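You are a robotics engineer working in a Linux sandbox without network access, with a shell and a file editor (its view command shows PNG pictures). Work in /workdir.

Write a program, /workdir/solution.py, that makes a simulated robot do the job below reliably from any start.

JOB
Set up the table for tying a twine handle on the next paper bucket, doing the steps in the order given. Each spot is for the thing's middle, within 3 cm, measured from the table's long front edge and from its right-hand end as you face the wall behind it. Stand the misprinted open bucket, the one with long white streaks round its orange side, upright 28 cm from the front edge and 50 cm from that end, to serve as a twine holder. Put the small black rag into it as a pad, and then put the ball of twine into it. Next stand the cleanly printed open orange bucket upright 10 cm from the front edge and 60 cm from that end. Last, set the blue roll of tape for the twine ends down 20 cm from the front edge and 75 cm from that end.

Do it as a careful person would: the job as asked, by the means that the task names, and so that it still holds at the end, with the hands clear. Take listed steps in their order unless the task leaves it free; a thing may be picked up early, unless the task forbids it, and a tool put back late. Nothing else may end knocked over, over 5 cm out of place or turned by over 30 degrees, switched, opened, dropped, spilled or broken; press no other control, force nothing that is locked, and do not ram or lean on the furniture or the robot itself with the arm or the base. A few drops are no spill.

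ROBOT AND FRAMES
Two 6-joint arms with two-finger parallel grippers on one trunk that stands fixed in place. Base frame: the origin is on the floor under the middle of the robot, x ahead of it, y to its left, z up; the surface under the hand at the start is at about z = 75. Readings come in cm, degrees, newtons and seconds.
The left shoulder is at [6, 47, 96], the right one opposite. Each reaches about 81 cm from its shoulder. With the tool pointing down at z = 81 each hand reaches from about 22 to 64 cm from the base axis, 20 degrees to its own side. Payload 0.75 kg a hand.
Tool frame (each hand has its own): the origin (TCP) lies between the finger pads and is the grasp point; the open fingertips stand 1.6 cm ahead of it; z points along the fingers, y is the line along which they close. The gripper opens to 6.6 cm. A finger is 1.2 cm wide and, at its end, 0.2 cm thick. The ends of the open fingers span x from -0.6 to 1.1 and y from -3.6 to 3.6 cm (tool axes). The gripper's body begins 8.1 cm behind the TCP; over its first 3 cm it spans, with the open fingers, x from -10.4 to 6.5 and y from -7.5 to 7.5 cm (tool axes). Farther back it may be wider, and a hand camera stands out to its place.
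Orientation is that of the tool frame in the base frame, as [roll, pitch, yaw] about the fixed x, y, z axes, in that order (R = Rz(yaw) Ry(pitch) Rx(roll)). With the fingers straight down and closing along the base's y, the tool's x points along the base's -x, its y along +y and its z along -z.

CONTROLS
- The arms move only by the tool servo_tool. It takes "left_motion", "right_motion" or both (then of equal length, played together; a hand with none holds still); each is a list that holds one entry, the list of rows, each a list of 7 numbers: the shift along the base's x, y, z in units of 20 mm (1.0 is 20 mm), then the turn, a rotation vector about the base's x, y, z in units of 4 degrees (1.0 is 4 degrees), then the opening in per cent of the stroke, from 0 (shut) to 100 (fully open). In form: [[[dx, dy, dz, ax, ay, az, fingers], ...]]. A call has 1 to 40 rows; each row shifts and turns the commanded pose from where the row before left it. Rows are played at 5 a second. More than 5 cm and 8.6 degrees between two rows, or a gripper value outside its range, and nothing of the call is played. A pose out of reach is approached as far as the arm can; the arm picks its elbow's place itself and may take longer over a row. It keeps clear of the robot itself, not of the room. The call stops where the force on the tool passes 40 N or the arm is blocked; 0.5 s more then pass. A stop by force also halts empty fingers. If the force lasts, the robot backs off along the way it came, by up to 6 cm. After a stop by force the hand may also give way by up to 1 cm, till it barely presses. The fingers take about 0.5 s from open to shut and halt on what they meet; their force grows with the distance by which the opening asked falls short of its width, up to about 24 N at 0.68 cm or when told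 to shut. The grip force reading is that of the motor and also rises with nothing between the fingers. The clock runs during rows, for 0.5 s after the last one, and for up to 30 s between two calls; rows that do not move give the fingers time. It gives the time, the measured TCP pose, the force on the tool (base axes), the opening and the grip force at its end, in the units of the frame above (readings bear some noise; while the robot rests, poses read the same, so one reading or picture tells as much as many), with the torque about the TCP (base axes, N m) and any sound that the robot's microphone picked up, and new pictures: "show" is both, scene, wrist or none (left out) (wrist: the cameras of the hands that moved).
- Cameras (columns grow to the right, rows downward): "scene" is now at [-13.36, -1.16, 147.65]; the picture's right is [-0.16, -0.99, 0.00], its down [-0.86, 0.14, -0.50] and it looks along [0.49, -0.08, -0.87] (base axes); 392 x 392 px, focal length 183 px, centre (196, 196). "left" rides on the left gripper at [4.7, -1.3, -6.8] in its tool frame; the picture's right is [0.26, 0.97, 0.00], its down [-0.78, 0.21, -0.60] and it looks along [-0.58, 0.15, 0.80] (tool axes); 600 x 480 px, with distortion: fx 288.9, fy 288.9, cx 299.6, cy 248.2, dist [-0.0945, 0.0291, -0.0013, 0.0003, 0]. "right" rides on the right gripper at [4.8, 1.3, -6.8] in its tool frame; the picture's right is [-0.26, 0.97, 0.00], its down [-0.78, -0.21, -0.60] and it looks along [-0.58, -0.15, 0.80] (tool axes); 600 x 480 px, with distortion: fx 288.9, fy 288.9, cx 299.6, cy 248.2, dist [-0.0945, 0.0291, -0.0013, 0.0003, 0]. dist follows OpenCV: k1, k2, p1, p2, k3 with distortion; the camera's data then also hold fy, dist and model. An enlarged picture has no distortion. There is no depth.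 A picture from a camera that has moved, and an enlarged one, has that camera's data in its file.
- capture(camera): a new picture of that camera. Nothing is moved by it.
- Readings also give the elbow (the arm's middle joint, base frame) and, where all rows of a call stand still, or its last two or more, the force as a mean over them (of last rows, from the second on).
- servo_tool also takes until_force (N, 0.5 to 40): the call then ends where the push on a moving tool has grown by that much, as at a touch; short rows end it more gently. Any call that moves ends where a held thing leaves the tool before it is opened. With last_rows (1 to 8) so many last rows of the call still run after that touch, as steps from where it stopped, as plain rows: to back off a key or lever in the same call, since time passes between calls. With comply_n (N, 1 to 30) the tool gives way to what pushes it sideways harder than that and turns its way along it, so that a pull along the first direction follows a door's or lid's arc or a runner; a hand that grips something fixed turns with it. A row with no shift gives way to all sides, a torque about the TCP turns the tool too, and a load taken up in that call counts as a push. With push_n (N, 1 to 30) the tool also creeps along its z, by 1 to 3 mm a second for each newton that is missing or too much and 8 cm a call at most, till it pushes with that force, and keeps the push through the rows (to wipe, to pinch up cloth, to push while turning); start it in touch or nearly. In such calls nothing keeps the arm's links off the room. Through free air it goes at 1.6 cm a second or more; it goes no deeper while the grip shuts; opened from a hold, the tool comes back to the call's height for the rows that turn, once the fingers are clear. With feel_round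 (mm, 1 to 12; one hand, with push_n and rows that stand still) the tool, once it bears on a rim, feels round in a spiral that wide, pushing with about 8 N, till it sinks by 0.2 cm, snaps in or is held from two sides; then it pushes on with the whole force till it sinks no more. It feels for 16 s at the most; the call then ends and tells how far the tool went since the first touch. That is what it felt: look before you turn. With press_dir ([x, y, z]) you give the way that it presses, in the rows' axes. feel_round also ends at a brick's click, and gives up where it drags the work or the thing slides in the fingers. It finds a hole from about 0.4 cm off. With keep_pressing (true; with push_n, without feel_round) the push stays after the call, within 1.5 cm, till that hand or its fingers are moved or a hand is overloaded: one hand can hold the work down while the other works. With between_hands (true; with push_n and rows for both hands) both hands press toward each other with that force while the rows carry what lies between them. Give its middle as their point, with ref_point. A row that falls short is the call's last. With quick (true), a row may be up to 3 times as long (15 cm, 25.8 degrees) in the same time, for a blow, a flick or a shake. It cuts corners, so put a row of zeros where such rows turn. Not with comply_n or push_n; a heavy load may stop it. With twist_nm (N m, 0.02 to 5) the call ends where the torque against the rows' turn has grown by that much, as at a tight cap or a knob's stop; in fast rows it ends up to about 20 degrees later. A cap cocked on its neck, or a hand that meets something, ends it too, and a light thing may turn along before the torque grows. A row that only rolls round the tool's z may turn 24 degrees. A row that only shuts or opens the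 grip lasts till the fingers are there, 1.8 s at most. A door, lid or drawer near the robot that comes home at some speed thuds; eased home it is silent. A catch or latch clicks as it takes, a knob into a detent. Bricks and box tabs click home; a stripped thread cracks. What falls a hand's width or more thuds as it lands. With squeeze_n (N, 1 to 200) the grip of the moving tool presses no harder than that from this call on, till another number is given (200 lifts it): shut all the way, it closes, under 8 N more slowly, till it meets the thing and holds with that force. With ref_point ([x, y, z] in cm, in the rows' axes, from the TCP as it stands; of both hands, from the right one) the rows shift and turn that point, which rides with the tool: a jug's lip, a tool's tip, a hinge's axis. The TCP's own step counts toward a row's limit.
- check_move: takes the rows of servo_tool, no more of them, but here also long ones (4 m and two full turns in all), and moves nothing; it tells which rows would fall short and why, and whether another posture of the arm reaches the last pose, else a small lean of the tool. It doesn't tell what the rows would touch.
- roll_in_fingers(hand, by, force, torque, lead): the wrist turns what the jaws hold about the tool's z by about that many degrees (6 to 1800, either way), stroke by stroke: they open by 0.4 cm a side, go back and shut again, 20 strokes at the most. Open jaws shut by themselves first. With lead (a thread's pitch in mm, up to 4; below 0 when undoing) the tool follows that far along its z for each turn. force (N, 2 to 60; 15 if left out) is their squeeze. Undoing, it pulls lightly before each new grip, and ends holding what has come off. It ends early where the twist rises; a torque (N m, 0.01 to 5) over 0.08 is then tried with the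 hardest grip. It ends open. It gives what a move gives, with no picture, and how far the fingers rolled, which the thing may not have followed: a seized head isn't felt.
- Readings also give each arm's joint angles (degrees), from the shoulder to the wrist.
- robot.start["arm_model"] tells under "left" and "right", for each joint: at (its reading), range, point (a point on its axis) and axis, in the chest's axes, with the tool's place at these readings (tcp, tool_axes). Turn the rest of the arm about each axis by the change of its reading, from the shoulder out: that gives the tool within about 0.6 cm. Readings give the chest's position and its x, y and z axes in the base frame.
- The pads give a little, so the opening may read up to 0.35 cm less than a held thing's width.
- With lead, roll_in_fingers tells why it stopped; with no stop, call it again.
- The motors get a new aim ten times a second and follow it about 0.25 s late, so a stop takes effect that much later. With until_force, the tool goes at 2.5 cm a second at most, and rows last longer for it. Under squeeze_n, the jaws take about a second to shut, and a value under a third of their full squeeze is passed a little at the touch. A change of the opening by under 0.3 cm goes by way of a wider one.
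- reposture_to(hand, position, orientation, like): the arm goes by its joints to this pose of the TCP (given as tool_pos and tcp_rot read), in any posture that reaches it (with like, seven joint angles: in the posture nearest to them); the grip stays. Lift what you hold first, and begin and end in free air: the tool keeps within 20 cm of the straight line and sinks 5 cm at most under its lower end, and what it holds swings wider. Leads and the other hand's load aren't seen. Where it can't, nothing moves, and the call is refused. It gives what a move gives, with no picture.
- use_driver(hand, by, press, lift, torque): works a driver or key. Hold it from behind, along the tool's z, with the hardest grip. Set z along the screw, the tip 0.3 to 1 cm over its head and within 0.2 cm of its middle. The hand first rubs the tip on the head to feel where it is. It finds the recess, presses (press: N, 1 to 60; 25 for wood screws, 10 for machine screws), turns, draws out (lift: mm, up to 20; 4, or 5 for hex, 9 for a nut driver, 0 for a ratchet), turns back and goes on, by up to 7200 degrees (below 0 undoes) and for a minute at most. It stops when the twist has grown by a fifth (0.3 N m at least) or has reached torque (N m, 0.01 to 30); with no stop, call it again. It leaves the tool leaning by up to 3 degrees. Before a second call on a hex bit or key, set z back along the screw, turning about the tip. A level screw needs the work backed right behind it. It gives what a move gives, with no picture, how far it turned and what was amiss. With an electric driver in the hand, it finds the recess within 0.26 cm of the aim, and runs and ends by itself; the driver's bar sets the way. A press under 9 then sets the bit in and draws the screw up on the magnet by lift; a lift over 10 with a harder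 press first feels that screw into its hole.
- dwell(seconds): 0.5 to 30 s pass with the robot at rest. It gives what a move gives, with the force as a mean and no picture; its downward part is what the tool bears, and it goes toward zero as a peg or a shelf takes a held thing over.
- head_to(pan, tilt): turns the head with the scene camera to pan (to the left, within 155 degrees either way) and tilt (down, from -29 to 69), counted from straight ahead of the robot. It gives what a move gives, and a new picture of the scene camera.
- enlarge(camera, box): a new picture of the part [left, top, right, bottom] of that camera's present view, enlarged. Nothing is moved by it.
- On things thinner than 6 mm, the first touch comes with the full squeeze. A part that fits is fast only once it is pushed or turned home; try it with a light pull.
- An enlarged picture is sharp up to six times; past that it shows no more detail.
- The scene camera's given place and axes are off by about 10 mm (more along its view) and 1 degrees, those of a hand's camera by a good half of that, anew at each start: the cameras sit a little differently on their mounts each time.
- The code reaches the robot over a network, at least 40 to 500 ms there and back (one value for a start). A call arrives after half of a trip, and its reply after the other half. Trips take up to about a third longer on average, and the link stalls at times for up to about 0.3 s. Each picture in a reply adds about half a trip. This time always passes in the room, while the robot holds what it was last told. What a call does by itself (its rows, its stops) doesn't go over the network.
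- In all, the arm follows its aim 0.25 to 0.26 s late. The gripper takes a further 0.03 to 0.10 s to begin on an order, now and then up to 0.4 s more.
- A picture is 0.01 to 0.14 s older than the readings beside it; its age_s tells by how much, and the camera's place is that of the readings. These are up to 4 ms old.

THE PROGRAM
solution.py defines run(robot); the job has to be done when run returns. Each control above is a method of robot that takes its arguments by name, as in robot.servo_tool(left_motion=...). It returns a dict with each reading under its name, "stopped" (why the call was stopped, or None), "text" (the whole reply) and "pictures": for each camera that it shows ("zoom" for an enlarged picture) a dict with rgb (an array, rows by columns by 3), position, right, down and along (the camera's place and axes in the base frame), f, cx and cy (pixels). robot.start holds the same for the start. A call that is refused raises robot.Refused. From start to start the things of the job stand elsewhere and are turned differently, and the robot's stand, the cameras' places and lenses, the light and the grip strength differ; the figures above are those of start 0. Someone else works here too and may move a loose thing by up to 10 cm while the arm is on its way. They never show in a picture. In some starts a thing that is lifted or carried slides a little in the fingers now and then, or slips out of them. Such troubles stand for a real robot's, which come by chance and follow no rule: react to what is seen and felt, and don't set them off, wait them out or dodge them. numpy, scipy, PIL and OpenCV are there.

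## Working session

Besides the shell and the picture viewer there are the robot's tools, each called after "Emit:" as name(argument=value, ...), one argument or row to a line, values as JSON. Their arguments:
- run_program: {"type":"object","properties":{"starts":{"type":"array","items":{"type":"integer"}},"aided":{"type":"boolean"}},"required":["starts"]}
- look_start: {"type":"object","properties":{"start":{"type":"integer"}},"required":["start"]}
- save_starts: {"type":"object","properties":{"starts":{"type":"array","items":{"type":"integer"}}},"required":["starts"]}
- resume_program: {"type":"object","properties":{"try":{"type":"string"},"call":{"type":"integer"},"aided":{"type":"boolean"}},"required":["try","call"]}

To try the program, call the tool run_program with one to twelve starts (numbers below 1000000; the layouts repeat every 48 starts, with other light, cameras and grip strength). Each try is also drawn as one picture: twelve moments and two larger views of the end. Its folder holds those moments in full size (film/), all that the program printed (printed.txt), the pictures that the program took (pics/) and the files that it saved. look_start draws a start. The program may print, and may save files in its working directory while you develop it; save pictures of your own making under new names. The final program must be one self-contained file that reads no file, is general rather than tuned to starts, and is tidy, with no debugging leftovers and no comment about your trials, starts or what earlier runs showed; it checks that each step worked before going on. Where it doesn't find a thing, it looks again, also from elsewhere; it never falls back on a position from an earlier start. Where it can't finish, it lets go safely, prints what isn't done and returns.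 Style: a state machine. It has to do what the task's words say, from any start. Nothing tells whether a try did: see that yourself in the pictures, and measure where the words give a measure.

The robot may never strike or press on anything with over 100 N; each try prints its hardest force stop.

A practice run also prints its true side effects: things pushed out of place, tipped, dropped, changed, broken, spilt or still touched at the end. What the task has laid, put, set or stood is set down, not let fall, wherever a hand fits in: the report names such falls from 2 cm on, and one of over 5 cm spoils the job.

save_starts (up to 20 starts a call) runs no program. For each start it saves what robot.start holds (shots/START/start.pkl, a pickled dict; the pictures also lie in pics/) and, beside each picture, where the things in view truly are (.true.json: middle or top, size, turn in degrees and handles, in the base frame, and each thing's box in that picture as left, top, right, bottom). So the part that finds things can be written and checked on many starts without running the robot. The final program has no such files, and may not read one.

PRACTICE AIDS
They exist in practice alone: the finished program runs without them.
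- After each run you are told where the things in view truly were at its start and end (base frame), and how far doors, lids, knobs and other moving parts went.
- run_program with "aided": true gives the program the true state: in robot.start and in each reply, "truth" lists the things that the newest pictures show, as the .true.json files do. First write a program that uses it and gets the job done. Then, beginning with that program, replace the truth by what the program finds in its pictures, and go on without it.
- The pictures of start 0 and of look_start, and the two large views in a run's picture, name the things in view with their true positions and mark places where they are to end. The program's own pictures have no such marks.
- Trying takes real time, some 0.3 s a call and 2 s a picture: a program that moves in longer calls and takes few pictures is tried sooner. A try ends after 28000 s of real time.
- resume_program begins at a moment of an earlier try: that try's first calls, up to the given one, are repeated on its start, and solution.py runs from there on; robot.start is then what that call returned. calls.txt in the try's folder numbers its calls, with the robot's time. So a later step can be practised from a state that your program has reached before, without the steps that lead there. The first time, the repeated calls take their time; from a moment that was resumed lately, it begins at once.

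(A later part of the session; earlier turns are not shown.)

```bash
cd /workdir && sed -n 1,420p solution.py
```

```text
"""Sets up the table for tying a twine handle on a paper bucket.

The checks of the tablecloth serve as a ruler: every picture is registered to
them, which gives the true pose of its camera, and so of the hand that bears it.
All lengths are in cm, all places in the base frame as the cloth fixes it.
"""
import copy
import itertools

import cv2
import numpy as np
from scipy.ndimage import grey_dilation, grey_opening, map_coordinates, white_tophat
from scipy.optimize import least_squares
from scipy.spatial.transform import Rotation

TABLE_Z, TABLE_DEPTH = 75.0, 72.0
CHECK = 4.242                                # period of the cloth's pattern
UP = np.array([0.0, 0.0, 1.0])
DOWN = np.diag([-1.0, 1.0, -1.0])            # tool axes with the fingers down


def unit(v):
    v = np.asarray(v, float)
    return v / np.maximum(np.linalg.norm(v, axis=-1, keepdims=True), 1e-9)


def norm(v):
    return np.linalg.norm(v, axis=-1)


def turn(vector):
    """Matrix of a rotation vector in radians (or of an array of them)."""
    return Rotation.from_rotvec(np.reshape(vector, (-1, 3))).as_matrix().reshape(np.shape(vector) + (3,))


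def rotvec(matrix):
    return Rotation.from_matrix(matrix).as_rotvec()


def heading(degrees):
    a = np.radians(degrees)
    return np.stack([np.cos(a), np.sin(a), np.zeros_like(a)], -1)


def at_height(xy, z):
    xy = np.asarray(xy, float)[..., :2]
    return np.concatenate([xy, np.full(xy.shape[:-1] + (1,), float(z))], -1)


def ring(radius, z, count):
    return radius * heading(np.arange(count) * 360.0 / count) + z * UP


def blur(image, sigma):
    return cv2.GaussianBlur(np.asarray(image, np.float32), (0, 0), sigma)


def lookup(image, uv):
    return map_coordinates(image, [uv[..., 1], uv[..., 0]], order=1, mode="nearest")


def wrap(value, period):
    return (value + period / 2) % period - period / 2


def ramp(value, zero, one):
    return np.clip((value - zero) / (one - zero), 0, 1).astype(np.float32)


def bearing(v):
    return np.degrees(np.arctan2(v[..., 1], v[..., 0]))


def options(*choices):
    """Every combination of the choices, as one flat array for each."""
    return [a.ravel().astype(float) for a in np.meshgrid(*choices, indexing="ij")]


def box(xs, ys, zs):
    return np.stack(options(xs, ys, zs), -1)


def placed(points, p, R):
    """Points of the tool frame in the base frame, for one pose of the tool or an array of poses."""
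    return points @ np.swapaxes(R, -1, -2) + p[..., None, :]


# ---------------------------------------------------------------- pictures

class View:
    """A picture with the pose (R: rows right, down, along; C: place) of its camera."""

    def __init__(self, picture):
        self.rgb = picture["rgb"]
        self.R = Rotation.from_matrix([picture[k] for k in ("right", "down", "along")]).as_matrix()
        self.C = np.array(picture["position"], float)
        self.f = np.array([picture["f"], picture.get("fy", picture["f"])], float)
        self.centre = np.array([picture["cx"], picture["cy"]], float) - 0.5
        self.dist = np.array(picture.get("dist", np.zeros(5)), float)
        self.size = np.array(self.rgb.shape[1::-1])
        self.smooth = blur(self.rgb, 0.8)
        self.cloth_colour = None

    def project(self, points):
        c = (np.asarray(points, float) - self.C) @ self.R.T
        depth = np.maximum(c[..., 2], 1e-3)
        x, y = c[..., 0] / depth, c[..., 1] / depth
        k1, k2, p1, p2, k3 = self.dist
        r2 = np.minimum(x * x + y * y, 2.5)
        k = 1 + r2 * (k1 + r2 * (k2 + r2 * k3))
        u = x * k + 2 * p1 * x * y + p2 * (r2 + 2 * x * x)
        v = y * k + 2 * p2 * x * y + p1 * (r2 + 2 * y * y)
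        return np.clip(np.stack([u, v], -1) * self.f + self.centre, -9999, 9999)

    def inside(self, uv, margin=1):
        return np.all((uv >= margin) & (uv <= self.size - 1 - margin), -1)

    def sample(self, image, grid):
        """The image's values at a 2-D array of points in space; 0 outside the picture."""
        uv = self.project(grid).astype(np.float32)
        return cv2.remap(image, uv[..., 0], uv[..., 1], cv2.INTER_LINEAR)


def table_grid(x_range, y_range, step, z=TABLE_Z):
    x, y = np.meshgrid(np.arange(*x_range, step), np.arange(*y_range, step), indexing="ij")
    return np.stack([x, y, np.full_like(x, z)], -1)


def robust_solve(rows, values, weights, damping):
    x = np.zeros(rows.shape[1])
    for _ in range(5):
        residual = values - rows @ x
        spread = max(1.5 * np.median(abs(residual)), 0.01)
        w = weights / (1 + (residual / spread / 2) ** 2)
        x = np.linalg.solve(rows.T @ (rows * w[:, None]) + damping * np.eye(len(x)), rows.T @ (values * w))
    return x, spread


def fit_cloth(view, rough):
    """Turns and lifts the camera till the checks lie square and at their true size.

    Returns (phase of the pattern in x and y, area of cloth used), or None with
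    the view left as it was.
    """
    before = view.R, view.C
    log = np.log(view.smooth + 4)
    tint = log[..., 2] - log[..., 0]
    lit = (view.smooth.mean(2) > 0.3 * np.percentile(view.smooth, 75)) & (view.smooth.max(2) < 250)
    grid = table_grid((15, 100), (-65, 65), CHECK / 8)
    k = 2 * np.pi / CHECK
    waves = [np.exp(-1j * k * grid[..., i]) for i in (0, 1)]
    coarse_rounds = 6 if rough else 3
    usable = lit
    for round_ in range(coarse_rounds + 3):
        mask = cv2.erode(usable.astype(np.float32), np.ones((5, 5), np.uint8), borderValue=0)
        seen = view.sample(np.dstack([tint * mask, mask]), grid)
        dx, dy, dz = np.moveaxis(grid - view.C, -1, 0)
        w = (seen[..., 1] > 0.99) & (view.f[0] * CHECK * -dz / (dx * dx + dy * dy + dz * dz) > 5)
        signal = np.clip(seen[..., 0] - blur(seen[..., 0] * w, 5) / (blur(w, 5) + 1e-3), -0.15, 0.15) * w
        sigma = 5 if round_ < coarse_rounds else 7
        energy = np.sqrt(blur(signal ** 2, sigma) * blur(w, sigma)) + 1e-3
        local = [(blur(signal * e.real, sigma) + 1j * blur(signal * e.imag, sigma)) / energy for e in waves]
        good = np.clip((np.minimum(*map(abs, local)) - 0.2) / 0.15, 0, 1) * w * (blur(w, sigma) > 0.6)
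        if (good > 0).sum() < 200:
            view.R, view.C = before
            return None
        usable = lit & (abs(tint - np.median(seen[..., 0][good > 0])) < 0.3)
        slopes = [np.stack([-dx * dy / dz, dz + dx * dx / dz, -dy, -dx / dz], -1),
                  np.stack([-dz - dy * dy / dz, dx * dy / dz, dx, -dy / dz], -1)]
        parts = []
        if round_ < coarse_rounds:           # from the phase steps between neighbours
            for z, slope in zip(local, slopes):
                for a, b in ((np.s_[4::2, ::2], np.s_[:-4:2, ::2]), (np.s_[::2, 4::2], np.s_[::2, :-4:2])):
                    both = good[a] * good[b]
                    use = both > 0
                    parts.append(((slope[a] - slope[b])[use], np.angle(z[a] * z[b].conj())[use] / k, both[use]))
        else:                                # from the phase itself
            use = good > 0
            phase = np.array([np.angle((z * good).sum()) for z in local])
            for i, (z, slope) in enumerate(zip(local, slopes)):
                rows = np.c_[slope[use], np.tile(np.eye(2)[i], (use.sum(), 1))]
                parts.append((rows, np.angle(z[use] * np.exp(-1j * phase[i])) / k, good[use]))
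        rows, values, weights = (np.concatenate(p) for p in zip(*parts))
        if len(values) < 30:
            view.R, view.C = before
            return None
        step, spread = robust_solve(rows, values, weights, 1e-3)
        view.R = view.R @ turn(step[:3]).T
        view.C = view.C + step[3] * UP
    area = good.sum() * (CHECK / 8) ** 2
    if spread > 0.09 or area < 150 or norm(rotvec(view.R.T @ before[0])) > 0.25 or abs(view.C[2] - before[1][2]) > 4:
        view.R, view.C = before
        return None
    view.cloth_colour = np.median(view.sample(view.smooth, grid)[good > 0], 0)
    return phase / k + step[4:], area


def finger_outline():
    """Points on the outline of the open fingers (tool frame), with its direction and side there."""
    points, tangents, sides = [], [], []
    for side in (-1, 1):
        a, b = np.array([0.76, 3.275 * side, 1.58]), np.array([-0.205, 3.275 * side, 1.58])
        outer, inner = np.array([0.21, 0.417 * side, -1]), np.array([-0.352, 0.096 * side, -1])
        edges = ((a + [0, 0.235 * side, 0], outer, np.linspace(0.25, 2.6, 12), 1),
                 (a, b - a, np.linspace(0.2, 0.8, 6), -1),
                 (b, inner, np.linspace(0.25, 4.0, 12), -1))
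        for start, direction, steps, sense in edges:
            points += [start + t * direction for t in steps]
            tangents += [sense * direction] * len(steps)
            sides += [side] * len(steps)
    return np.array(points), np.array(tangents), np.array(sides)


def fit_mount(picture, mount):
    """The hand camera's pose in the tool frame, from the open fingers in its picture; None if unclear."""
    view = View(picture)
    grey = view.smooth.mean(2)
    points, tangents, sides = finger_outline()

    def outline(x):
        view.R, view.C = mount[0] @ turn(x[3:]).T, mount[1] + x[:3]
        uv = view.project(points)
        along = unit(view.project(points + 0.05 * tangents) - uv)
        return uv, np.c_[along[:, 1], -along[:, 0]] * sides[:, None]

    _, normal = outline(np.zeros(6))
    axis = np.arange(-1.7, 1.71, 0.1)
    shifts = np.stack(np.meshgrid(axis, axis, axis), -1).reshape(-1, 3)
    uv = view.project(points - shifts[:, None])
    log = np.log(blur(grey, 1.2) + 8)
    within = lookup(log, uv - 3 * normal)
    score = (np.clip(lookup(log, uv + 3 * normal) - within, -0.3, 0.8) - 0.1 * within).mean(1)
    x = np.r_[shifts[score.argmax()], 0, 0, 0]
    for reach in (5, 3):
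        uv, normal = outline(x)
        steps = np.arange(-reach, reach + 0.01, 0.25)
        line = uv[:, None] + normal[:, None] * steps[:, None]
        rise = lookup(grey, line + normal[:, None]) - lookup(grey, line - normal[:, None])
        best = (rise * np.exp(-lookup(grey, line - 3 * normal[:, None]) / 40)).argmax(1)
        edge, clear = uv + normal * steps[best, None], rise[np.arange(len(uv)), best] > 5
        fit = least_squares(lambda x: np.r_[((outline(x)[0] - edge) * normal).sum(1) * clear / 0.5,
                                            x[:3] / 0.45, x[3:] / 0.007], x, loss="soft_l1")
        x = fit.x
    agree = clear & (abs(fit.fun[:len(points)]) < 2.5)
    if min(agree[sides == side].mean() for side in (-1, 1)) < 0.6:
        return None
    outline(x)
    return view.R, view.C


# ---------------------------------------------------------------- arms

SHOULDER = {"left": np.array([6.0, 47.0, 96.0]), "right": np.array([6.0, -47.0, 96.0])}
STAND_X, STAND_Z = 18.3, 83.8                # front and top of the plate that bears the arms, with a margin
UPPER_ARM, FOREARM, HAND_LENGTH = 30.6, 30.0, 20.0
FULL_OPENING = 6.6


def arm_points(side, p, R):
    """Elbow and wrist of an arm whose tool has that pose (arrays of poses work too)."""
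    wrist = p - HAND_LENGTH * R[..., 2]
    span = wrist - SHOULDER[side]
    length = np.minimum(norm(span), UPPER_ARM + FOREARM - 0.01)[..., None]
    along = unit(span)
    above = unit(UP - along * along[..., 2:])
    foot = (length ** 2 + UPPER_ARM ** 2 - FOREARM ** 2) / (2 * length)
    return SHOULDER[side] + along * foot + above * np.sqrt(np.maximum(UPPER_ARM ** 2 - foot ** 2, 0)), wrist


def jacobian(side, p, R):
    """Shift and turn of the tool for a turn of each joint."""
    elbow, wrist = arm_points(side, p, R)
    hinge, forearm = unit(np.cross(UP, wrist - SHOULDER[side])), unit(wrist - elbow)
    joints = ((SHOULDER[side], UP), (SHOULDER[side], hinge), (elbow, hinge), (wrist, forearm),
              (wrist, unit(np.cross(forearm, R[:, 2]))), (wrist, R[:, 2]))
    return np.array([np.r_[np.cross(axis, p - point), axis] for point, axis in joints]).T


class PoseError:
    """How the true pose of a tool differs from its reading.

    A Gaussian process: offsets of the joints, plus a part that changes with the posture.
    """
    JOINTS = np.radians([1.5, 1.0, 1.0, 2.5, 2.5, 3.0]) ** 2
    COMMON = np.array([0.5, 0.5, 0.2, 0.005, 0.005, 0.005]) ** 2
    LOCAL = np.array([0.25, 0.25, 0.2, 0.012, 0.012, 0.012]) ** 2
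    NOISE = np.array([0.06, 0.06, 0.05, 0.003, 0.003, 0.003]) ** 2

    def __init__(self, side):
        self.side = side
        self.poses, self.errors, self.noise, self.weights = [], [], [], None

    def describe(self, p, R):
        return np.r_[p, 12 * R.ravel()], jacobian(self.side, p, R)

    def kernel(self, a, b):
        near = np.exp(-norm(a[0] - b[0]) / 20)
        return (a[1] * self.JOINTS) @ b[1].T + np.diag(self.COMMON + self.LOCAL * near)

    def add(self, read, true, doubt):
        self.poses = self.poses[-24:] + [self.describe(*read)]
        self.errors = self.errors[-24:] + [np.r_[true[0] - read[0], rotvec(true[1] @ read[1].T)]]
        self.noise = [n * 1.5 for n in self.noise[-24:]] + [self.NOISE * doubt]
        gram = np.block([[self.kernel(a, b) for b in self.poses] for a in self.poses])
        noise = np.minimum(np.concatenate(self.noise), np.tile(25 * self.NOISE, len(self.noise)))
        self.weights = np.linalg.solve(gram + np.diag(noise), np.concatenate(self.errors))

    def at(self, p, R):
        if self.weights is None:
            return np.zeros(6)
        here = self.describe(p, R)
        return np.hstack([self.kernel(here, b) for b in self.poses]) @ self.weights

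    def to_true(self, p, R):
        e = self.at(p, R)
        return p + e[:3], turn(e[3:]) @ R

    def to_read(self, p, R):
        read = p, R
        for _ in range(2):
            e = self.at(*read)
            read = p - e[:3], turn(-e[3:]) @ R
        return read


# ---------------------------------------------------------------- finding things

RIM_Z, RIM_R, FOOT_R, FLOOR_Z = TABLE_Z + 14.4, 8.7, 6.9, TABLE_Z + 0.6
BALL_R = 3.7
TAPE_R, CORE_R, TAPE_Z = 5.6, 3.8, TABLE_Z + 2.5
RAG_Z = TABLE_Z + 1.3
FRONT_STRIP = 0.9                            # bare wood between the front edge and the cloth
CELL = 0.2                                   # grid step of the searches


def wall_radius(z):
    return FOOT_R + (RIM_R - 0.25 - FOOT_R) * (z - TABLE_Z) / (RIM_Z - TABLE_Z)


class Colours:
    """What each pixel of a view looks like, judged against the colour of the cloth."""

    def __init__(self, view, cloth):
        self.view = view
        red, green, blue = np.moveaxis(np.log((view.smooth + 4) / (cloth + 4)).astype(np.float32), -1, 0)
        self.light, self.warm, self.lilac = (red + green + blue) / 3, red - blue, (red + blue) / 2 - green
        self.twine = ramp(self.warm, 0.27, 0.42) * ramp(self.warm, 1.3, 1.0) * ramp(self.lilac, -0.03, -0.08)
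        self.white = ramp(abs(self.warm - 0.12), 0.35, 0.25) * ramp(self.lilac, -0.025, -0.055) * ramp(self.light, -1.1, -0.8)
        self.blue = ramp(self.warm, -0.25, -0.5)
        self.orange = ramp(red - green, 0.35, 0.6)
        self.pale = green - red
        self.clear = np.ones_like(red)

    def hide(self, *bodies):
        """Marks as unseen what lies behind the convex hull of each set of points."""
        for points in bodies:
            ahead = (points - self.view.C) @ self.view.R[2] > 0.3
            if ahead.sum() > 2:
                hull = cv2.convexHull(self.view.project(points[ahead]).round().astype(np.int32))
                cv2.fillConvexPoly(self.clear, hull, 0)
        return self

    def behind(self, bodies):
        other = copy.copy(self)
        other.clear = self.clear.copy()
        return other.hide(*bodies)

    def flat(self, image, grid):
        """The image on a grid of points, zero where it is unseen, and where it is seen."""
        steep = unit(self.view.C - grid)[..., 2] > 0.4
        seen = ((self.view.sample(self.clear, grid) > 0.99) & steep).astype(np.float32)
        return self.view.sample(image, grid) * (seen if image.ndim == 2 else seen[..., None]), seen


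def within(points, area):
    """Which points lie over an area ((x0, y0), (x1, y1))."""
    return np.all((points[..., :2] >= area[0]) & (points[..., :2] <= area[1]), -1)


def grid_round(area, margin, z, step=CELL):
    """Grid over an area and a margin round it, and which of its points lie in the area."""
    low, high = np.array(area, float)
    grid = table_grid(*zip(low - margin, high + margin), step, z)
    return grid, within(grid, area)


def ring_mean(values, seen, inner, outer, least, harmonic=0):
    """Mean of the seen values in a ring round each cell; fades where under `least` of it is seen."""
    axis = np.arange(-int(outer / CELL) - 1, int(outer / CELL) + 2) * CELL
    offset = axis[:, None] + 1j * axis
    kernel = ramp(abs(offset), inner - CELL / 2, inner + CELL / 2) * ramp(abs(offset), outer + CELL / 2, outer - CELL / 2)
    kernel /= kernel.sum()

    def total(image, weights):
        return cv2.filter2D(image.astype(np.float32), -1, weights.astype(np.float32), borderType=cv2.BORDER_CONSTANT)

    turned = kernel * np.exp(1j * harmonic * np.angle(offset))
    result = total(values.real, turned.real) + (total(values.imag, turned.imag) if harmonic else 0)
    return result / np.maximum(total(seen, kernel), least)


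def peaks(score, grid, least, apart):
    """Places of the best scores, best first."""
    found, score = [], score.copy()
    while score.max() > least and len(found) < 4:
        found.append(grid.reshape(-1, 3)[score.argmax(), :2])
        score[norm(grid[..., :2] - found[-1]) < apart] = 0
    return found


def find_buckets(colours, area):
    """Upright open buckets: an edge all along a rim's circle, white inside it."""
    grid, allowed = grid_round(area, RIM_R + 1, RIM_Z - 0.15)
    image, seen = colours.flat(np.dstack([colours.light, 1.5 * colours.warm, 3 * colours.lilac]), grid)
    slopes = np.gradient(blur(image, 0.7), axis=(0, 1))
    edge = ((slopes[0] + 1j * slopes[1]) ** 2).sum(-1)
    sure = cv2.erode(seen, np.ones((5, 5), np.uint8))
    rim = ring_mean(edge / (abs(edge) + 0.05 ** 2) * sure, sure, RIM_R - 0.15, RIM_R + 0.15, 0.28, harmonic=2)
    white = ring_mean(*colours.flat(colours.white, grid), RIM_R - 1.3, RIM_R - 0.2, 0.25)
    beyond = ring_mean(*colours.flat(colours.white, grid), RIM_R + 0.4, RIM_R + 1, 0.25)
```

```bash
cd /workdir && sed -n 420,860p solution.py
```

```text
    beyond = ring_mean(*colours.flat(colours.white, grid), RIM_R + 0.4, RIM_R + 1, 0.25)
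    return peaks(rim * np.clip(white - 0.5 * beyond, 0, 1) * allowed, grid, 0.35, 2 * RIM_R - 3)


def find_tapes(colours, area):
    """Rolls of tape lying flat: a blue ring round a hole."""
    grid, allowed = grid_round(area, TAPE_R + 1, TAPE_Z)
    blue, seen = colours.flat(colours.blue, grid)
    score = ring_mean(blue, seen, CORE_R + 0.35, TAPE_R - 0.1, 0.45) - ring_mean(blue, seen, CORE_R - 0.8, CORE_R + 0.25, 0.2)
    return peaks(score * allowed, grid, 0.55, 2 * TAPE_R)


def ball_score(colours, grid):
    """How well a disc of twine with none round it fits a ball at each point of the grid."""
    ray = grid - colours.view.C
    across = unit(np.cross(ray, colours.view.R[0]))
    upward = np.cross(unit(ray), across)
    outline = BALL_R / np.sqrt(1 - np.minimum((BALL_R / norm(ray)[..., None]) ** 2, 0.5))

    def share(image, sizes):
        samples = [colours.flat(image, grid + outline * (x * across + y * upward))
                   for size in sizes for x, y, _ in ring(size, 0, 20)]
        found, seen = np.mean(samples, 0)
        return found / np.maximum(seen, 0.5)

    return share(colours.twine, (0.5, 0.78, 0.9)) + share(1 - colours.twine, (1.03, 1.2)) - 1


def find_balls(colours, area, z=TABLE_Z + BALL_R + 0.1):
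    grid, allowed = grid_round(area, 1, z, step=1.0)
    found = []
    for rough in peaks(ball_score(colours, grid) * allowed, grid, 0.45, 2 * BALL_R):
        fine, _ = grid_round((rough, rough), 1.5, z, step=0.1)
        found += peaks(blur(ball_score(colours, fine), 1), fine, 0.7, 2 * BALL_R)
    return found


def find_rags(colours, area, table):
    """Black patches with a sharp outline, as (middle, long axis, (length, width), seen whole)."""
    grid, allowed = grid_round(area, 9, RAG_Z)
    light, seen = colours.flat(colours.light, grid)
    seen = (seen > 0) & within(grid, table)
    if not seen.any():
        return []
    black = (seen & (light < np.percentile(light[seen], 60) - 0.7)).astype(np.uint8)
    black = cv2.morphologyEx(black, cv2.MORPH_OPEN, cv2.getStructuringElement(cv2.MORPH_ELLIPSE, (11, 11)))
    count, labels = cv2.connectedComponents(black)
    found = []
    for patch in (labels == i for i in range(1, count)):
        away = cv2.distanceTransform((~patch).astype(np.uint8), cv2.DIST_L2, 3) * CELL
        border = (away > 0.3) & (away < 0.8)
        points = grid[patch][:, :2]
        if not 30 < len(points) * CELL ** 2 < 220 or not allowed[patch].any() or seen[border].mean() < 0.5:
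            continue
        depth = np.median(light[border & seen]) - np.median(light[patch])
        if depth > 0.55:
            spread, axes = np.linalg.eigh(np.cov(points.T))
            found.append((depth, points.mean(0), at_height(axes[:, 1], 0), np.sqrt(12 * spread[::-1]), seen[border].mean() > 0.9))
    return [patch[1:] for patch in sorted(found, key=lambda patch: -patch[0])]


def streakiness(colours, place):
    """How far thin, long, pale bands run round a bucket's side towards the camera; None if too little shows."""
    angles = bearing(colours.view.C[:2] - place) + np.arange(-55, 56)
    z = np.arange(TABLE_Z + 2, RIM_Z - 1, 0.1)[:, None, None]
    wall = at_height(place, 0) + heading(angles) * wall_radius(z) + z * UP
    pale, seen = colours.flat(colours.pale, wall)
    facing = (unit(colours.view.C - wall) * (heading(angles) - 0.11 * UP)).sum(-1).min(0) > 0.05
    usable = facing & (seen.min(0) > 0)
    if usable.mean() < 0.6:
        return None
    thin = grey_dilation(white_tophat(pale, (31, 1), mode="nearest"), (3, 1)) * usable
    streak = ramp(grey_opening(thin, (1, 33), mode="constant"), 0.06, 0.18)[15:-8, usable]
    return np.mean([half.max(0).mean() for half in np.array_split(streak, 2)])


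def find_corner(colours):
    """Where the table's front edge meets its right-hand end; None unless both show clearly."""
    grid = table_grid((5, 70), (-85, 0), CELL)
    image, seen = colours.flat(np.dstack([colours.light, colours.warm, colours.lilac]), grid)
    light, warm, lilac = np.moveaxis(image, -1, 0)
    cloth = seen * (abs(warm) < 0.3) * (lilac > -0.04) * (light > -0.8)
    corner = []
    for axis in (0, 1):
        level, sure, covered = (np.moveaxis(a, axis, 0) for a in (light, seen, cloth))
        lines = covered.sum(0) * CELL > 8
        level, sure, covered = level[:, lines], sure[:, lines], covered[:, lines]
        both = sure[4:] * sure[:-4]
        rise = (ramp(level[4:] - level[:-4], 0.1, 0.8) * both).sum(1) / np.maximum(both.sum(1), 8 / CELL)
        share = covered.sum(1) / np.maximum(sure.sum(1), 8 / CELL)
        begins = int(np.argmax(blur(share[:, None], 3) > 0.3))
        near = np.arange(max(begins - int(7 / CELL), 0), min(begins + int(4 / CELL), len(rise)))
        if rise[near].max() < 0.3:
            return None
        corner.append(grid[0, 0, axis] + CELL * (near[blur(rise[:, None], 1)[near].argmax()] + 2))
    return np.array(corner) - (FRONT_STRIP, 0)


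def find_stack(colours, area):
    """A stack of buckets upside down: orange higher up than one bucket, with rims and twine below."""
    grid, _ = grid_round(area, 0, 0, step=0.7)
    ray = unit(at_height(grid - colours.view.C, 0))
    across = np.cross(UP, ray)

    def share(image, heights, angles, radius):
        samples = [colours.flat(image, grid + radius * (y * across - x * ray) + z * UP)
                   for z in heights for x, y, _ in heading(np.array(angles))]
        found, seen = np.mean(samples, 0)
        return found / np.maximum(seen, 0.5)

    front, solid = (-70, -35, 0, 35, 70), ramp(colours.warm, 0.15, 0.3)
    score = (share(colours.orange, (RIM_Z + 1, RIM_Z + 4, RIM_Z + 7), front, 7.5)
             * share(solid, (TABLE_Z + 1, TABLE_Z + 5, TABLE_Z + 9), front, RIM_R)
             * (1 - share(solid, (TABLE_Z,), front, RIM_R + 3)))
    return peaks(blur(score, 1), grid, 0.3, 3 * RIM_R)


def find_heap(colours, area):
    """Places where loose twine lies thick."""
    grid, _ = grid_round(area, 0, TABLE_Z + 1.5, step=0.5)
    twine, _ = colours.flat(colours.twine, grid)
    return grid[::6, ::6][blur(twine, 3)[::6, ::6] > 0.4][:, :2]


def rim_share(colours, middle):
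    """Share of a rim round that point, where it shows ahead of the fingers, that is white with none outside it."""
    uv = colours.view.project(middle + np.stack([ring(RIM_R + out, 0, 720) for out in (1, 0, *np.arange(-1, 0.7, 0.2))]))
    shows = colours.view.inside(uv) & (uv[..., 1] < colours.view.centre[1]) & (lookup(colours.clear, uv) > 0.99)
    white, seen = lookup(colours.white, uv) * shows, shows[0] & shows[1]
    return (white[1:].max(0) * (1 - white[0]))[seen].sum() / max(seen.sum(), 12)


def floor_patch(colours, image, place, z, least):
    """Where the image is set inside a bucket at that height, counted from its middle.

    Empty if that makes up under the least share of what shows; None if little shows.
    """
    grid, _ = grid_round((place, place), FOOT_R, z)
    floor = norm(grid[..., :2] - place) < FOOT_R - 0.7
    ray = colours.view.C - grid
    at_rim = grid + ray * (RIM_Z - z) / ray[..., 2:]
    values, seen = colours.flat(image, grid)
    shows = floor & (seen > 0) & (norm(at_rim[..., :2] - place) < RIM_R - 0.6)
    if shows.sum() < 0.5 * floor.sum():
        return None
    return grid[shows & (values > 0.5) & (values[shows].mean() > least)][:, :2] - place


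# ---------------------------------------------------------------- the robot

PARK = {"left": np.array([26.0, 36.0, 112.0]), "right": np.array([30.0, -38.0, 108.0])}
FULL_STRETCH, FULL_BEND = 58.0, 117.0        # from shoulder to wrist; of the wrist, in degrees
SAG, BORNE = 0.6, 1.3                        # how far a sinking hand stays above its command; how much more if borne
FULL_SQUEEZE = 200
NO_LOAD = np.zeros((0, 3))


class Setback(Exception):
    """A move or a look that did not work out."""


def tool_axes(lean, yaw):
    """Fingers down, turned by yaw degrees, then leaned by a level rotation vector."""
    return turn(lean) @ turn(np.radians(yaw)[..., None] * UP) @ DOWN


def posture(side, p, R):
    """Lean and yaw of a tool, with the yaw counted on from the arm's bearing, and the roll of its wrist."""
    lean = unit(np.cross(R[..., 2], UP)) * np.arccos(np.clip(-R[..., 2:, 2], -1, 1))
    arm = bearing(p - HAND_LENGTH * R[..., 2] - SHOULDER[side])
    roll = wrap(bearing((turn(-lean) @ R)[..., 1]) - 90 - arm, 360)
    return lean, arm + roll, roll


def finger_points(width, side, grow=0.0):
    """Corners of a finger's cross-sections in the tool frame, from the tip back."""
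    depths = np.linspace(-1.58, 8.1, 10)
    x0, x1, y0, y1 = (np.interp(depths, (-1.58, 4.4, 5.3, 8.1), sizes) for sizes in
                      ((-0.2, -2.3, -2.6, -3.0), (0.76, 2.2, 3.0, 2.6), (0.0, 0.6, 0.6, 0.6), (0.25, 2.8, 3.0, 3.2)))
    return np.concatenate([np.stack([x, side * (width / 2 + y), grow - depths], -1)
                           for x in (x0 - grow, x1 + grow) for y in (y0 - grow, y1 + grow)])


class Rig:
    """The link to the robot, its latest readings, and where the cloth's checks lie."""

    def __init__(self, robot):
        self.robot, self.readings, self.phase = robot, robot.start, None

    def call(self, name, **arguments):
        try:
            reply = getattr(self.robot, name)(**arguments)
        except self.robot.Refused as refusal:
            raise Setback(f"{name} was refused: {refusal}")
        if "left_tool_pos" in reply:
            self.readings = reply
        return reply

    def align(self, view, phase, drift=0.0):
        """Shifts a camera that has drifted that far from its expected place onto the nearest fitting check."""
        if self.phase is None:
            self.phase = phase + drift
        view.C = view.C + at_height(wrap(phase + drift - self.phase, CHECK) - drift, 0)


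def count_checks(colours, buckets):
    """Shifts a camera by whole checks where it shows known buckets that far off."""
    for known in buckets:
        for seen in find_buckets(colours, (known - 6, known + 6)):
            colours.view.C = colours.view.C + at_height(np.round((known - seen) / CHECK) * CHECK, 0)
            return


class Head:
    """The scene camera, kept aimed at the work and used through enlarged pictures."""

    def __init__(self, rig):
        self.rig, self.frame, self.correction, self.cloth = rig, None, None, None

    def enlarged(self, points):
        uv = self.frame.project(points)
        middle, half = (uv.max(0) + uv.min(0)) / 2, np.ptp(uv, axis=0).max() / 2
        edges = np.clip(np.r_[middle - half, middle + half], 0, self.frame.size[0]).round()
        return View(self.rig.call("enlarge", camera="scene", box=edges.astype(int).tolist())["pictures"]["zoom"])

    def aim(self, pan, tilt, points, buckets):
        """Turns the head and finds its true pose from the cloth round the points; False if that fails."""
        self.frame = View(self.rig.call("head_to", pan=pan, tilt=tilt)["pictures"]["scene"])
        view = self.enlarged(points)
        given = view.R, view.C
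        fit = fit_cloth(view, True)
        if fit:
            self.rig.align(view, fit[0])
            self.cloth = view.cloth_colour
            count_checks(Colours(view, self.cloth), buckets)
            self.correction = given[0].T @ view.R, view.C - given[1]
            self.correct(self.frame)
        return bool(fit)

    def correct(self, view):
        view.R, view.C = view.R @ self.correction[0], view.C + self.correction[1]
        return view

    def look(self, points):
        return Colours(self.correct(self.enlarged(points)), self.cloth)


class Hand:
    """An arm with its gripper and camera. Poses are true ones unless they are called read or command."""

    def __init__(self, rig, side):
        self.rig, self.side, self.error, self.sag = rig, side, PoseError(side), SAG
        self.command, self.opening, self.cloths, self.load = self.read(), 100, [], NO_LOAD
        k = 1 if side == "left" else -1
        axes = [[0.256 * k, 0.967, 0], [-0.7755, 0.205 * k, -0.597], [-0.577, 0.153 * k, 0.802]]
        drawn = Rotation.from_matrix(axes).as_matrix(), np.array([4.75, -1.25 * k, -6.77])
        self.mount = fit_mount(rig.robot.start["pictures"][side], drawn) or drawn
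        self.housing = np.concatenate([
            box((-2.4, 0, 2.4), (-7.5, -6.2, 6.2, 7.5), (-8.1, -10.5)), box((-3.5, 3.5), np.linspace(-5, 5, 7), -8.1),
            box(np.linspace(-11.7, -4.5, 6), (-2.1, 2.1), -9.4), box(-11.7, (-2.1, 2.1), (-11.5, -13.5)),
            box((4.5, 5.5, 6.5), (-0.3 * k, -2.5 * k), (-7.0, -9.3)), ring(4.5, -14, 8), ring(4.5, -HAND_LENGTH, 8)])

    def read(self):
        readings = self.rig.readings
        return (np.array(readings[self.side + "_tool_pos"], float),
                Rotation.from_euler("xyz", readings[self.side + "_tcp_rot"], degrees=True).as_matrix())

    def pose(self):
        return self.error.to_true(*self.read())

    def width(self):
        return self.rig.readings[self.side + "_gripper_width"]

    def look(self, picture=None, buckets=()):
        """Takes a picture and learns the hand's true pose from the cloth in it; None till cloth was seen."""
        view = View(picture or self.rig.call("capture", camera=self.side)["pictures"][self.side])
        p, R = self.pose()
        view.R, view.C = self.mount[0] @ R.T, p + R @ self.mount[1]
        covers = [finger_points(self.width(), side, 0.3) for side in (-1, 1)] + [self.load]
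        fit = fit_cloth(view, not self.cloths)
        if fit:
            self.cloths.append(view.cloth_colour)
            R = view.R.T @ self.mount[0]
            self.rig.align(view, fit[0], (view.C - R @ self.mount[1] - p)[:2])
        if not self.cloths:
            return None
        colours = Colours(view, np.median(self.cloths, 0))
        colours.hide(*[placed(points, view.C - R @ self.mount[1], R) for points in covers])
        if fit:
            count_checks(colours, buckets)
            self.error.add(self.read(), (view.C - R @ self.mount[1], R), max(1, 700 / fit[1]) ** 2)
        return colours

    # What poses cost and what they touch; these take arrays of poses.

    def fingers(self, p, R, opening):
        return placed(np.concatenate([finger_points(FULL_OPENING * opening / 100, side) for side in (-1, 1)]), p, R)

    def body(self, p, R):
        """Points on the gripper's housing and the underside of the forearm."""
        elbow, wrist = arm_points(self.side, p, R)
        forearm = [wrist + share * (elbow - wrist) + 4.5 * unit(np.cross(wrist - elbow, UP) * way / FOREARM - UP)
                   for share in (0.15, 0.35, 0.55, 0.75) for way in (-2, 0, 2)]
        return np.concatenate([placed(self.housing, p, R), np.stack(forearm, -2)], -2)

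    def silhouettes(self):
        """Sets of points whose convex hulls cover the arm and its load as they are now."""
        p, R = self.pose()
        elbow, wrist = arm_points(self.side, p, R)
        joint = box(*[(-4, 4)] * 3)
        return [self.fingers(p, R, self.opening), placed(self.housing, p, R), placed(self.load, p, R),
                np.r_[elbow + joint, wrist + joint]]

    def roughly_read(self, p, R):
        error = self.error.at(p.mean(0), R[len(R) // 2])
        return p - error[:3], turn(-error[3:]) @ R

    def stretch(self, p, R):
        """The line from shoulder to wrist, the forearm's direction, and the bend of the wrist in degrees."""
        elbow, wrist = arm_points(self.side, p, R)
        forearm = unit(wrist - elbow)
        return wrist - SHOULDER[self.side], forearm, np.degrees(np.arccos((forearm * R[..., 2]).sum(-1).clip(-1, 1)))

    def strain(self, p, R):
        """Zero for an easy posture, growing towards the arm's limits, infinite beyond them."""
        p, R = self.roughly_read(p, R)
        span, _, bend = self.stretch(p, R)
        shares = np.array([ramp(norm(span), 51, FULL_STRETCH), ramp(bend, 35, 22), ramp(bend, 105, FULL_BEND),
                           ramp(abs(posture(self.side, p, R)[2]), 100, 150)])
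        return np.where(shares.max(0) < 1, 3 * (shares ** 3).sum(0), np.inf)

    def eased(self, p, R):
        """The poses, leaned where they would overstretch the arm or overbend its wrist."""
        for _ in range(12):
            span, forearm, bend = self.stretch(*self.roughly_read(p, R))
            too_far = np.clip(norm(span) - (FULL_STRETCH - 0.3), 0, 2)[:, None] / HAND_LENGTH
            too_bent = np.radians(np.clip(bend - (FULL_BEND - 1), 0, 4))[:, None]
            R = turn(unit(np.cross(R[..., 2], span)) * too_far + unit(np.cross(R[..., 2], forearm)) * too_bent) @ R
        return p, R

    def between(self, *keys):
        """Poses in short steps through the key poses, never across the end of the wrist's roll."""
        marks = [np.r_[p, np.hstack(posture(self.side, p, R)[:2])] for p, R in keys]
        steps = [marks[0]]
        for a, b in zip(marks, marks[1:]):
            count = max(norm((b - a)[:3]) / 1.5, (np.degrees(norm((b - a)[3:6])) + abs(b - a)[6]) / 4)
            steps += list(np.linspace(a, b, int(np.ceil(count - 0.01)) + 1)[1:])
        steps = np.array(steps)
        return steps[:, :3], tool_axes(steps[:, 3:6], steps[:, 6])

    # Moving.

    def play(self, commands, speed, rest=1, **settings):
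        """Plays rows through the commands at `speed` cm a row; returns why that ended early, if it did."""
        rows, last = [], self.command
        for p, R in commands:
            shift, swing = p - last[0], np.degrees(rotvec(R @ last[1].T))
            count = int(max(np.ceil(norm(shift) / speed), np.ceil(norm(swing) / min(3 * speed, 8)), 1))
            rows += [np.r_[shift / 2 / count, swing / 4 / count, self.opening].tolist()] * count
            last = p, R
        rows += [[0, 0, 0, 0, 0, 0, self.opening]] * rest
        for first in range(0, len(rows), 40):
            reply = self.rig.call("servo_tool", **{self.side + "_motion": [rows[first:first + 40]]}, **settings)
            if reply["stopped"] or "out of reach" in reply["text"]:
                self.command = self.read()
                return reply["stopped"] or "out of reach"
        self.command = last
        return None

    def follow(self, path, speed):
        stride = max(int(speed / 1.5), 1)
        poses = list(zip(*path))[::-1][:-1:stride][::-1]
        trouble = self.play([self.error.to_read(p, R) for p, R in poses], speed)
        if trouble:
            raise Setback(f"the {self.side} arm stopped: {trouble}")

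    def go(self, p, R, speed):
        self.follow(self.eased(*self.between(self.pose(), (p, R))), speed)

    def settle(self, p, tolerance):
        """Commands beyond the arm's lag till the tool is at p; returns how far off it stays."""
        for _ in range(4):
            miss = p - self.pose()[0]
            lead = self.command[0] + miss - self.read()[0]
            if norm(miss) < tolerance or norm(lead[:2]) > 3.2 or not -self.sag - BORNE < lead[2] < 6:
                break
            trouble = self.play([(self.command[0] + miss, self.command[1])], 1.0)
            if trouble and trouble != "out of reach":
                raise Setback(f"the {self.side} arm stopped: {trouble}")
        return norm(p - self.pose()[0])

    def lower(self, p, R):
        """Goes down to a pose in ever shorter moves, each led by the last one's lag; False if borne before that.

        The force reading is mostly friction, so a touch is told from how far the hand stays above its command.
        """
        start, sag = self.pose(), self.sag
        way = start[0] - p
        for left in (15, 12, 9, 6, 3.5, 1.5, 0):
            if left < norm(way) - 1 or left == 0:
                share = left / max(norm(way), 1)
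                lead = at_height(np.clip(self.command[0] - self.read()[0], -1.1, 1.1), -sag)
                self.go(p + share * way + lead, turn(share * rotvec(start[1] @ R.T)) @ R, 1.0)
                above = self.read()[0][2] - self.command[0][2]
                if above > self.sag + BORNE:
                    return False
                if left > 3:
                    self.sag = np.clip(above, SAG, min(self.sag + 0.6, 3 * SAG))
                sag = np.clip(above, -0.3, self.sag + 0.4)
        return True

    def unload(self):
        """Takes the arm's push off what the hand has come down on, so that it does not sink as it opens."""
        self.play([(at_height(self.command[0], self.read()[0][2] + 1), self.command[1])], 1.0)

    def grip(self, opening, squeeze=FULL_SQUEEZE):
        """Moves the fingers, once more if a stop has halted them; returns the width that they reach."""
        self.opening = opening
        if self.play([], 1.0, rest=3, squeeze_n=squeeze):
            self.play([], 1.0, rest=3)
        return self.width()


# ---------------------------------------------------------------- things and how to take them

def grip_axes(z, y):
    z = unit(z)
    y = unit(y - z * (y * z).sum(-1, keepdims=True))
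    return np.stack([np.cross(y, z), y, z], -1)


def leanings(side, place, amounts):
    """Tool axes at every yaw, leaning by each amount about towards the shoulder."""
    yaw, amount, swing = options(np.arange(0, 360, 15), amounts, (-40, 0, 40))
    lean = np.radians(amount)[:, None] * heading(bearing(place[:2] - SHOULDER[side][:2]) + swing - 90)
    return tool_axes(lean, yaw), amount


def wall_grips(middle, radius, slope, leans):
    """Grips all round a ring's wall, with one finger inside it and one outside."""
    around, flip, lean = options(np.arange(0, 360, 15), (-1, 1), leans)
```

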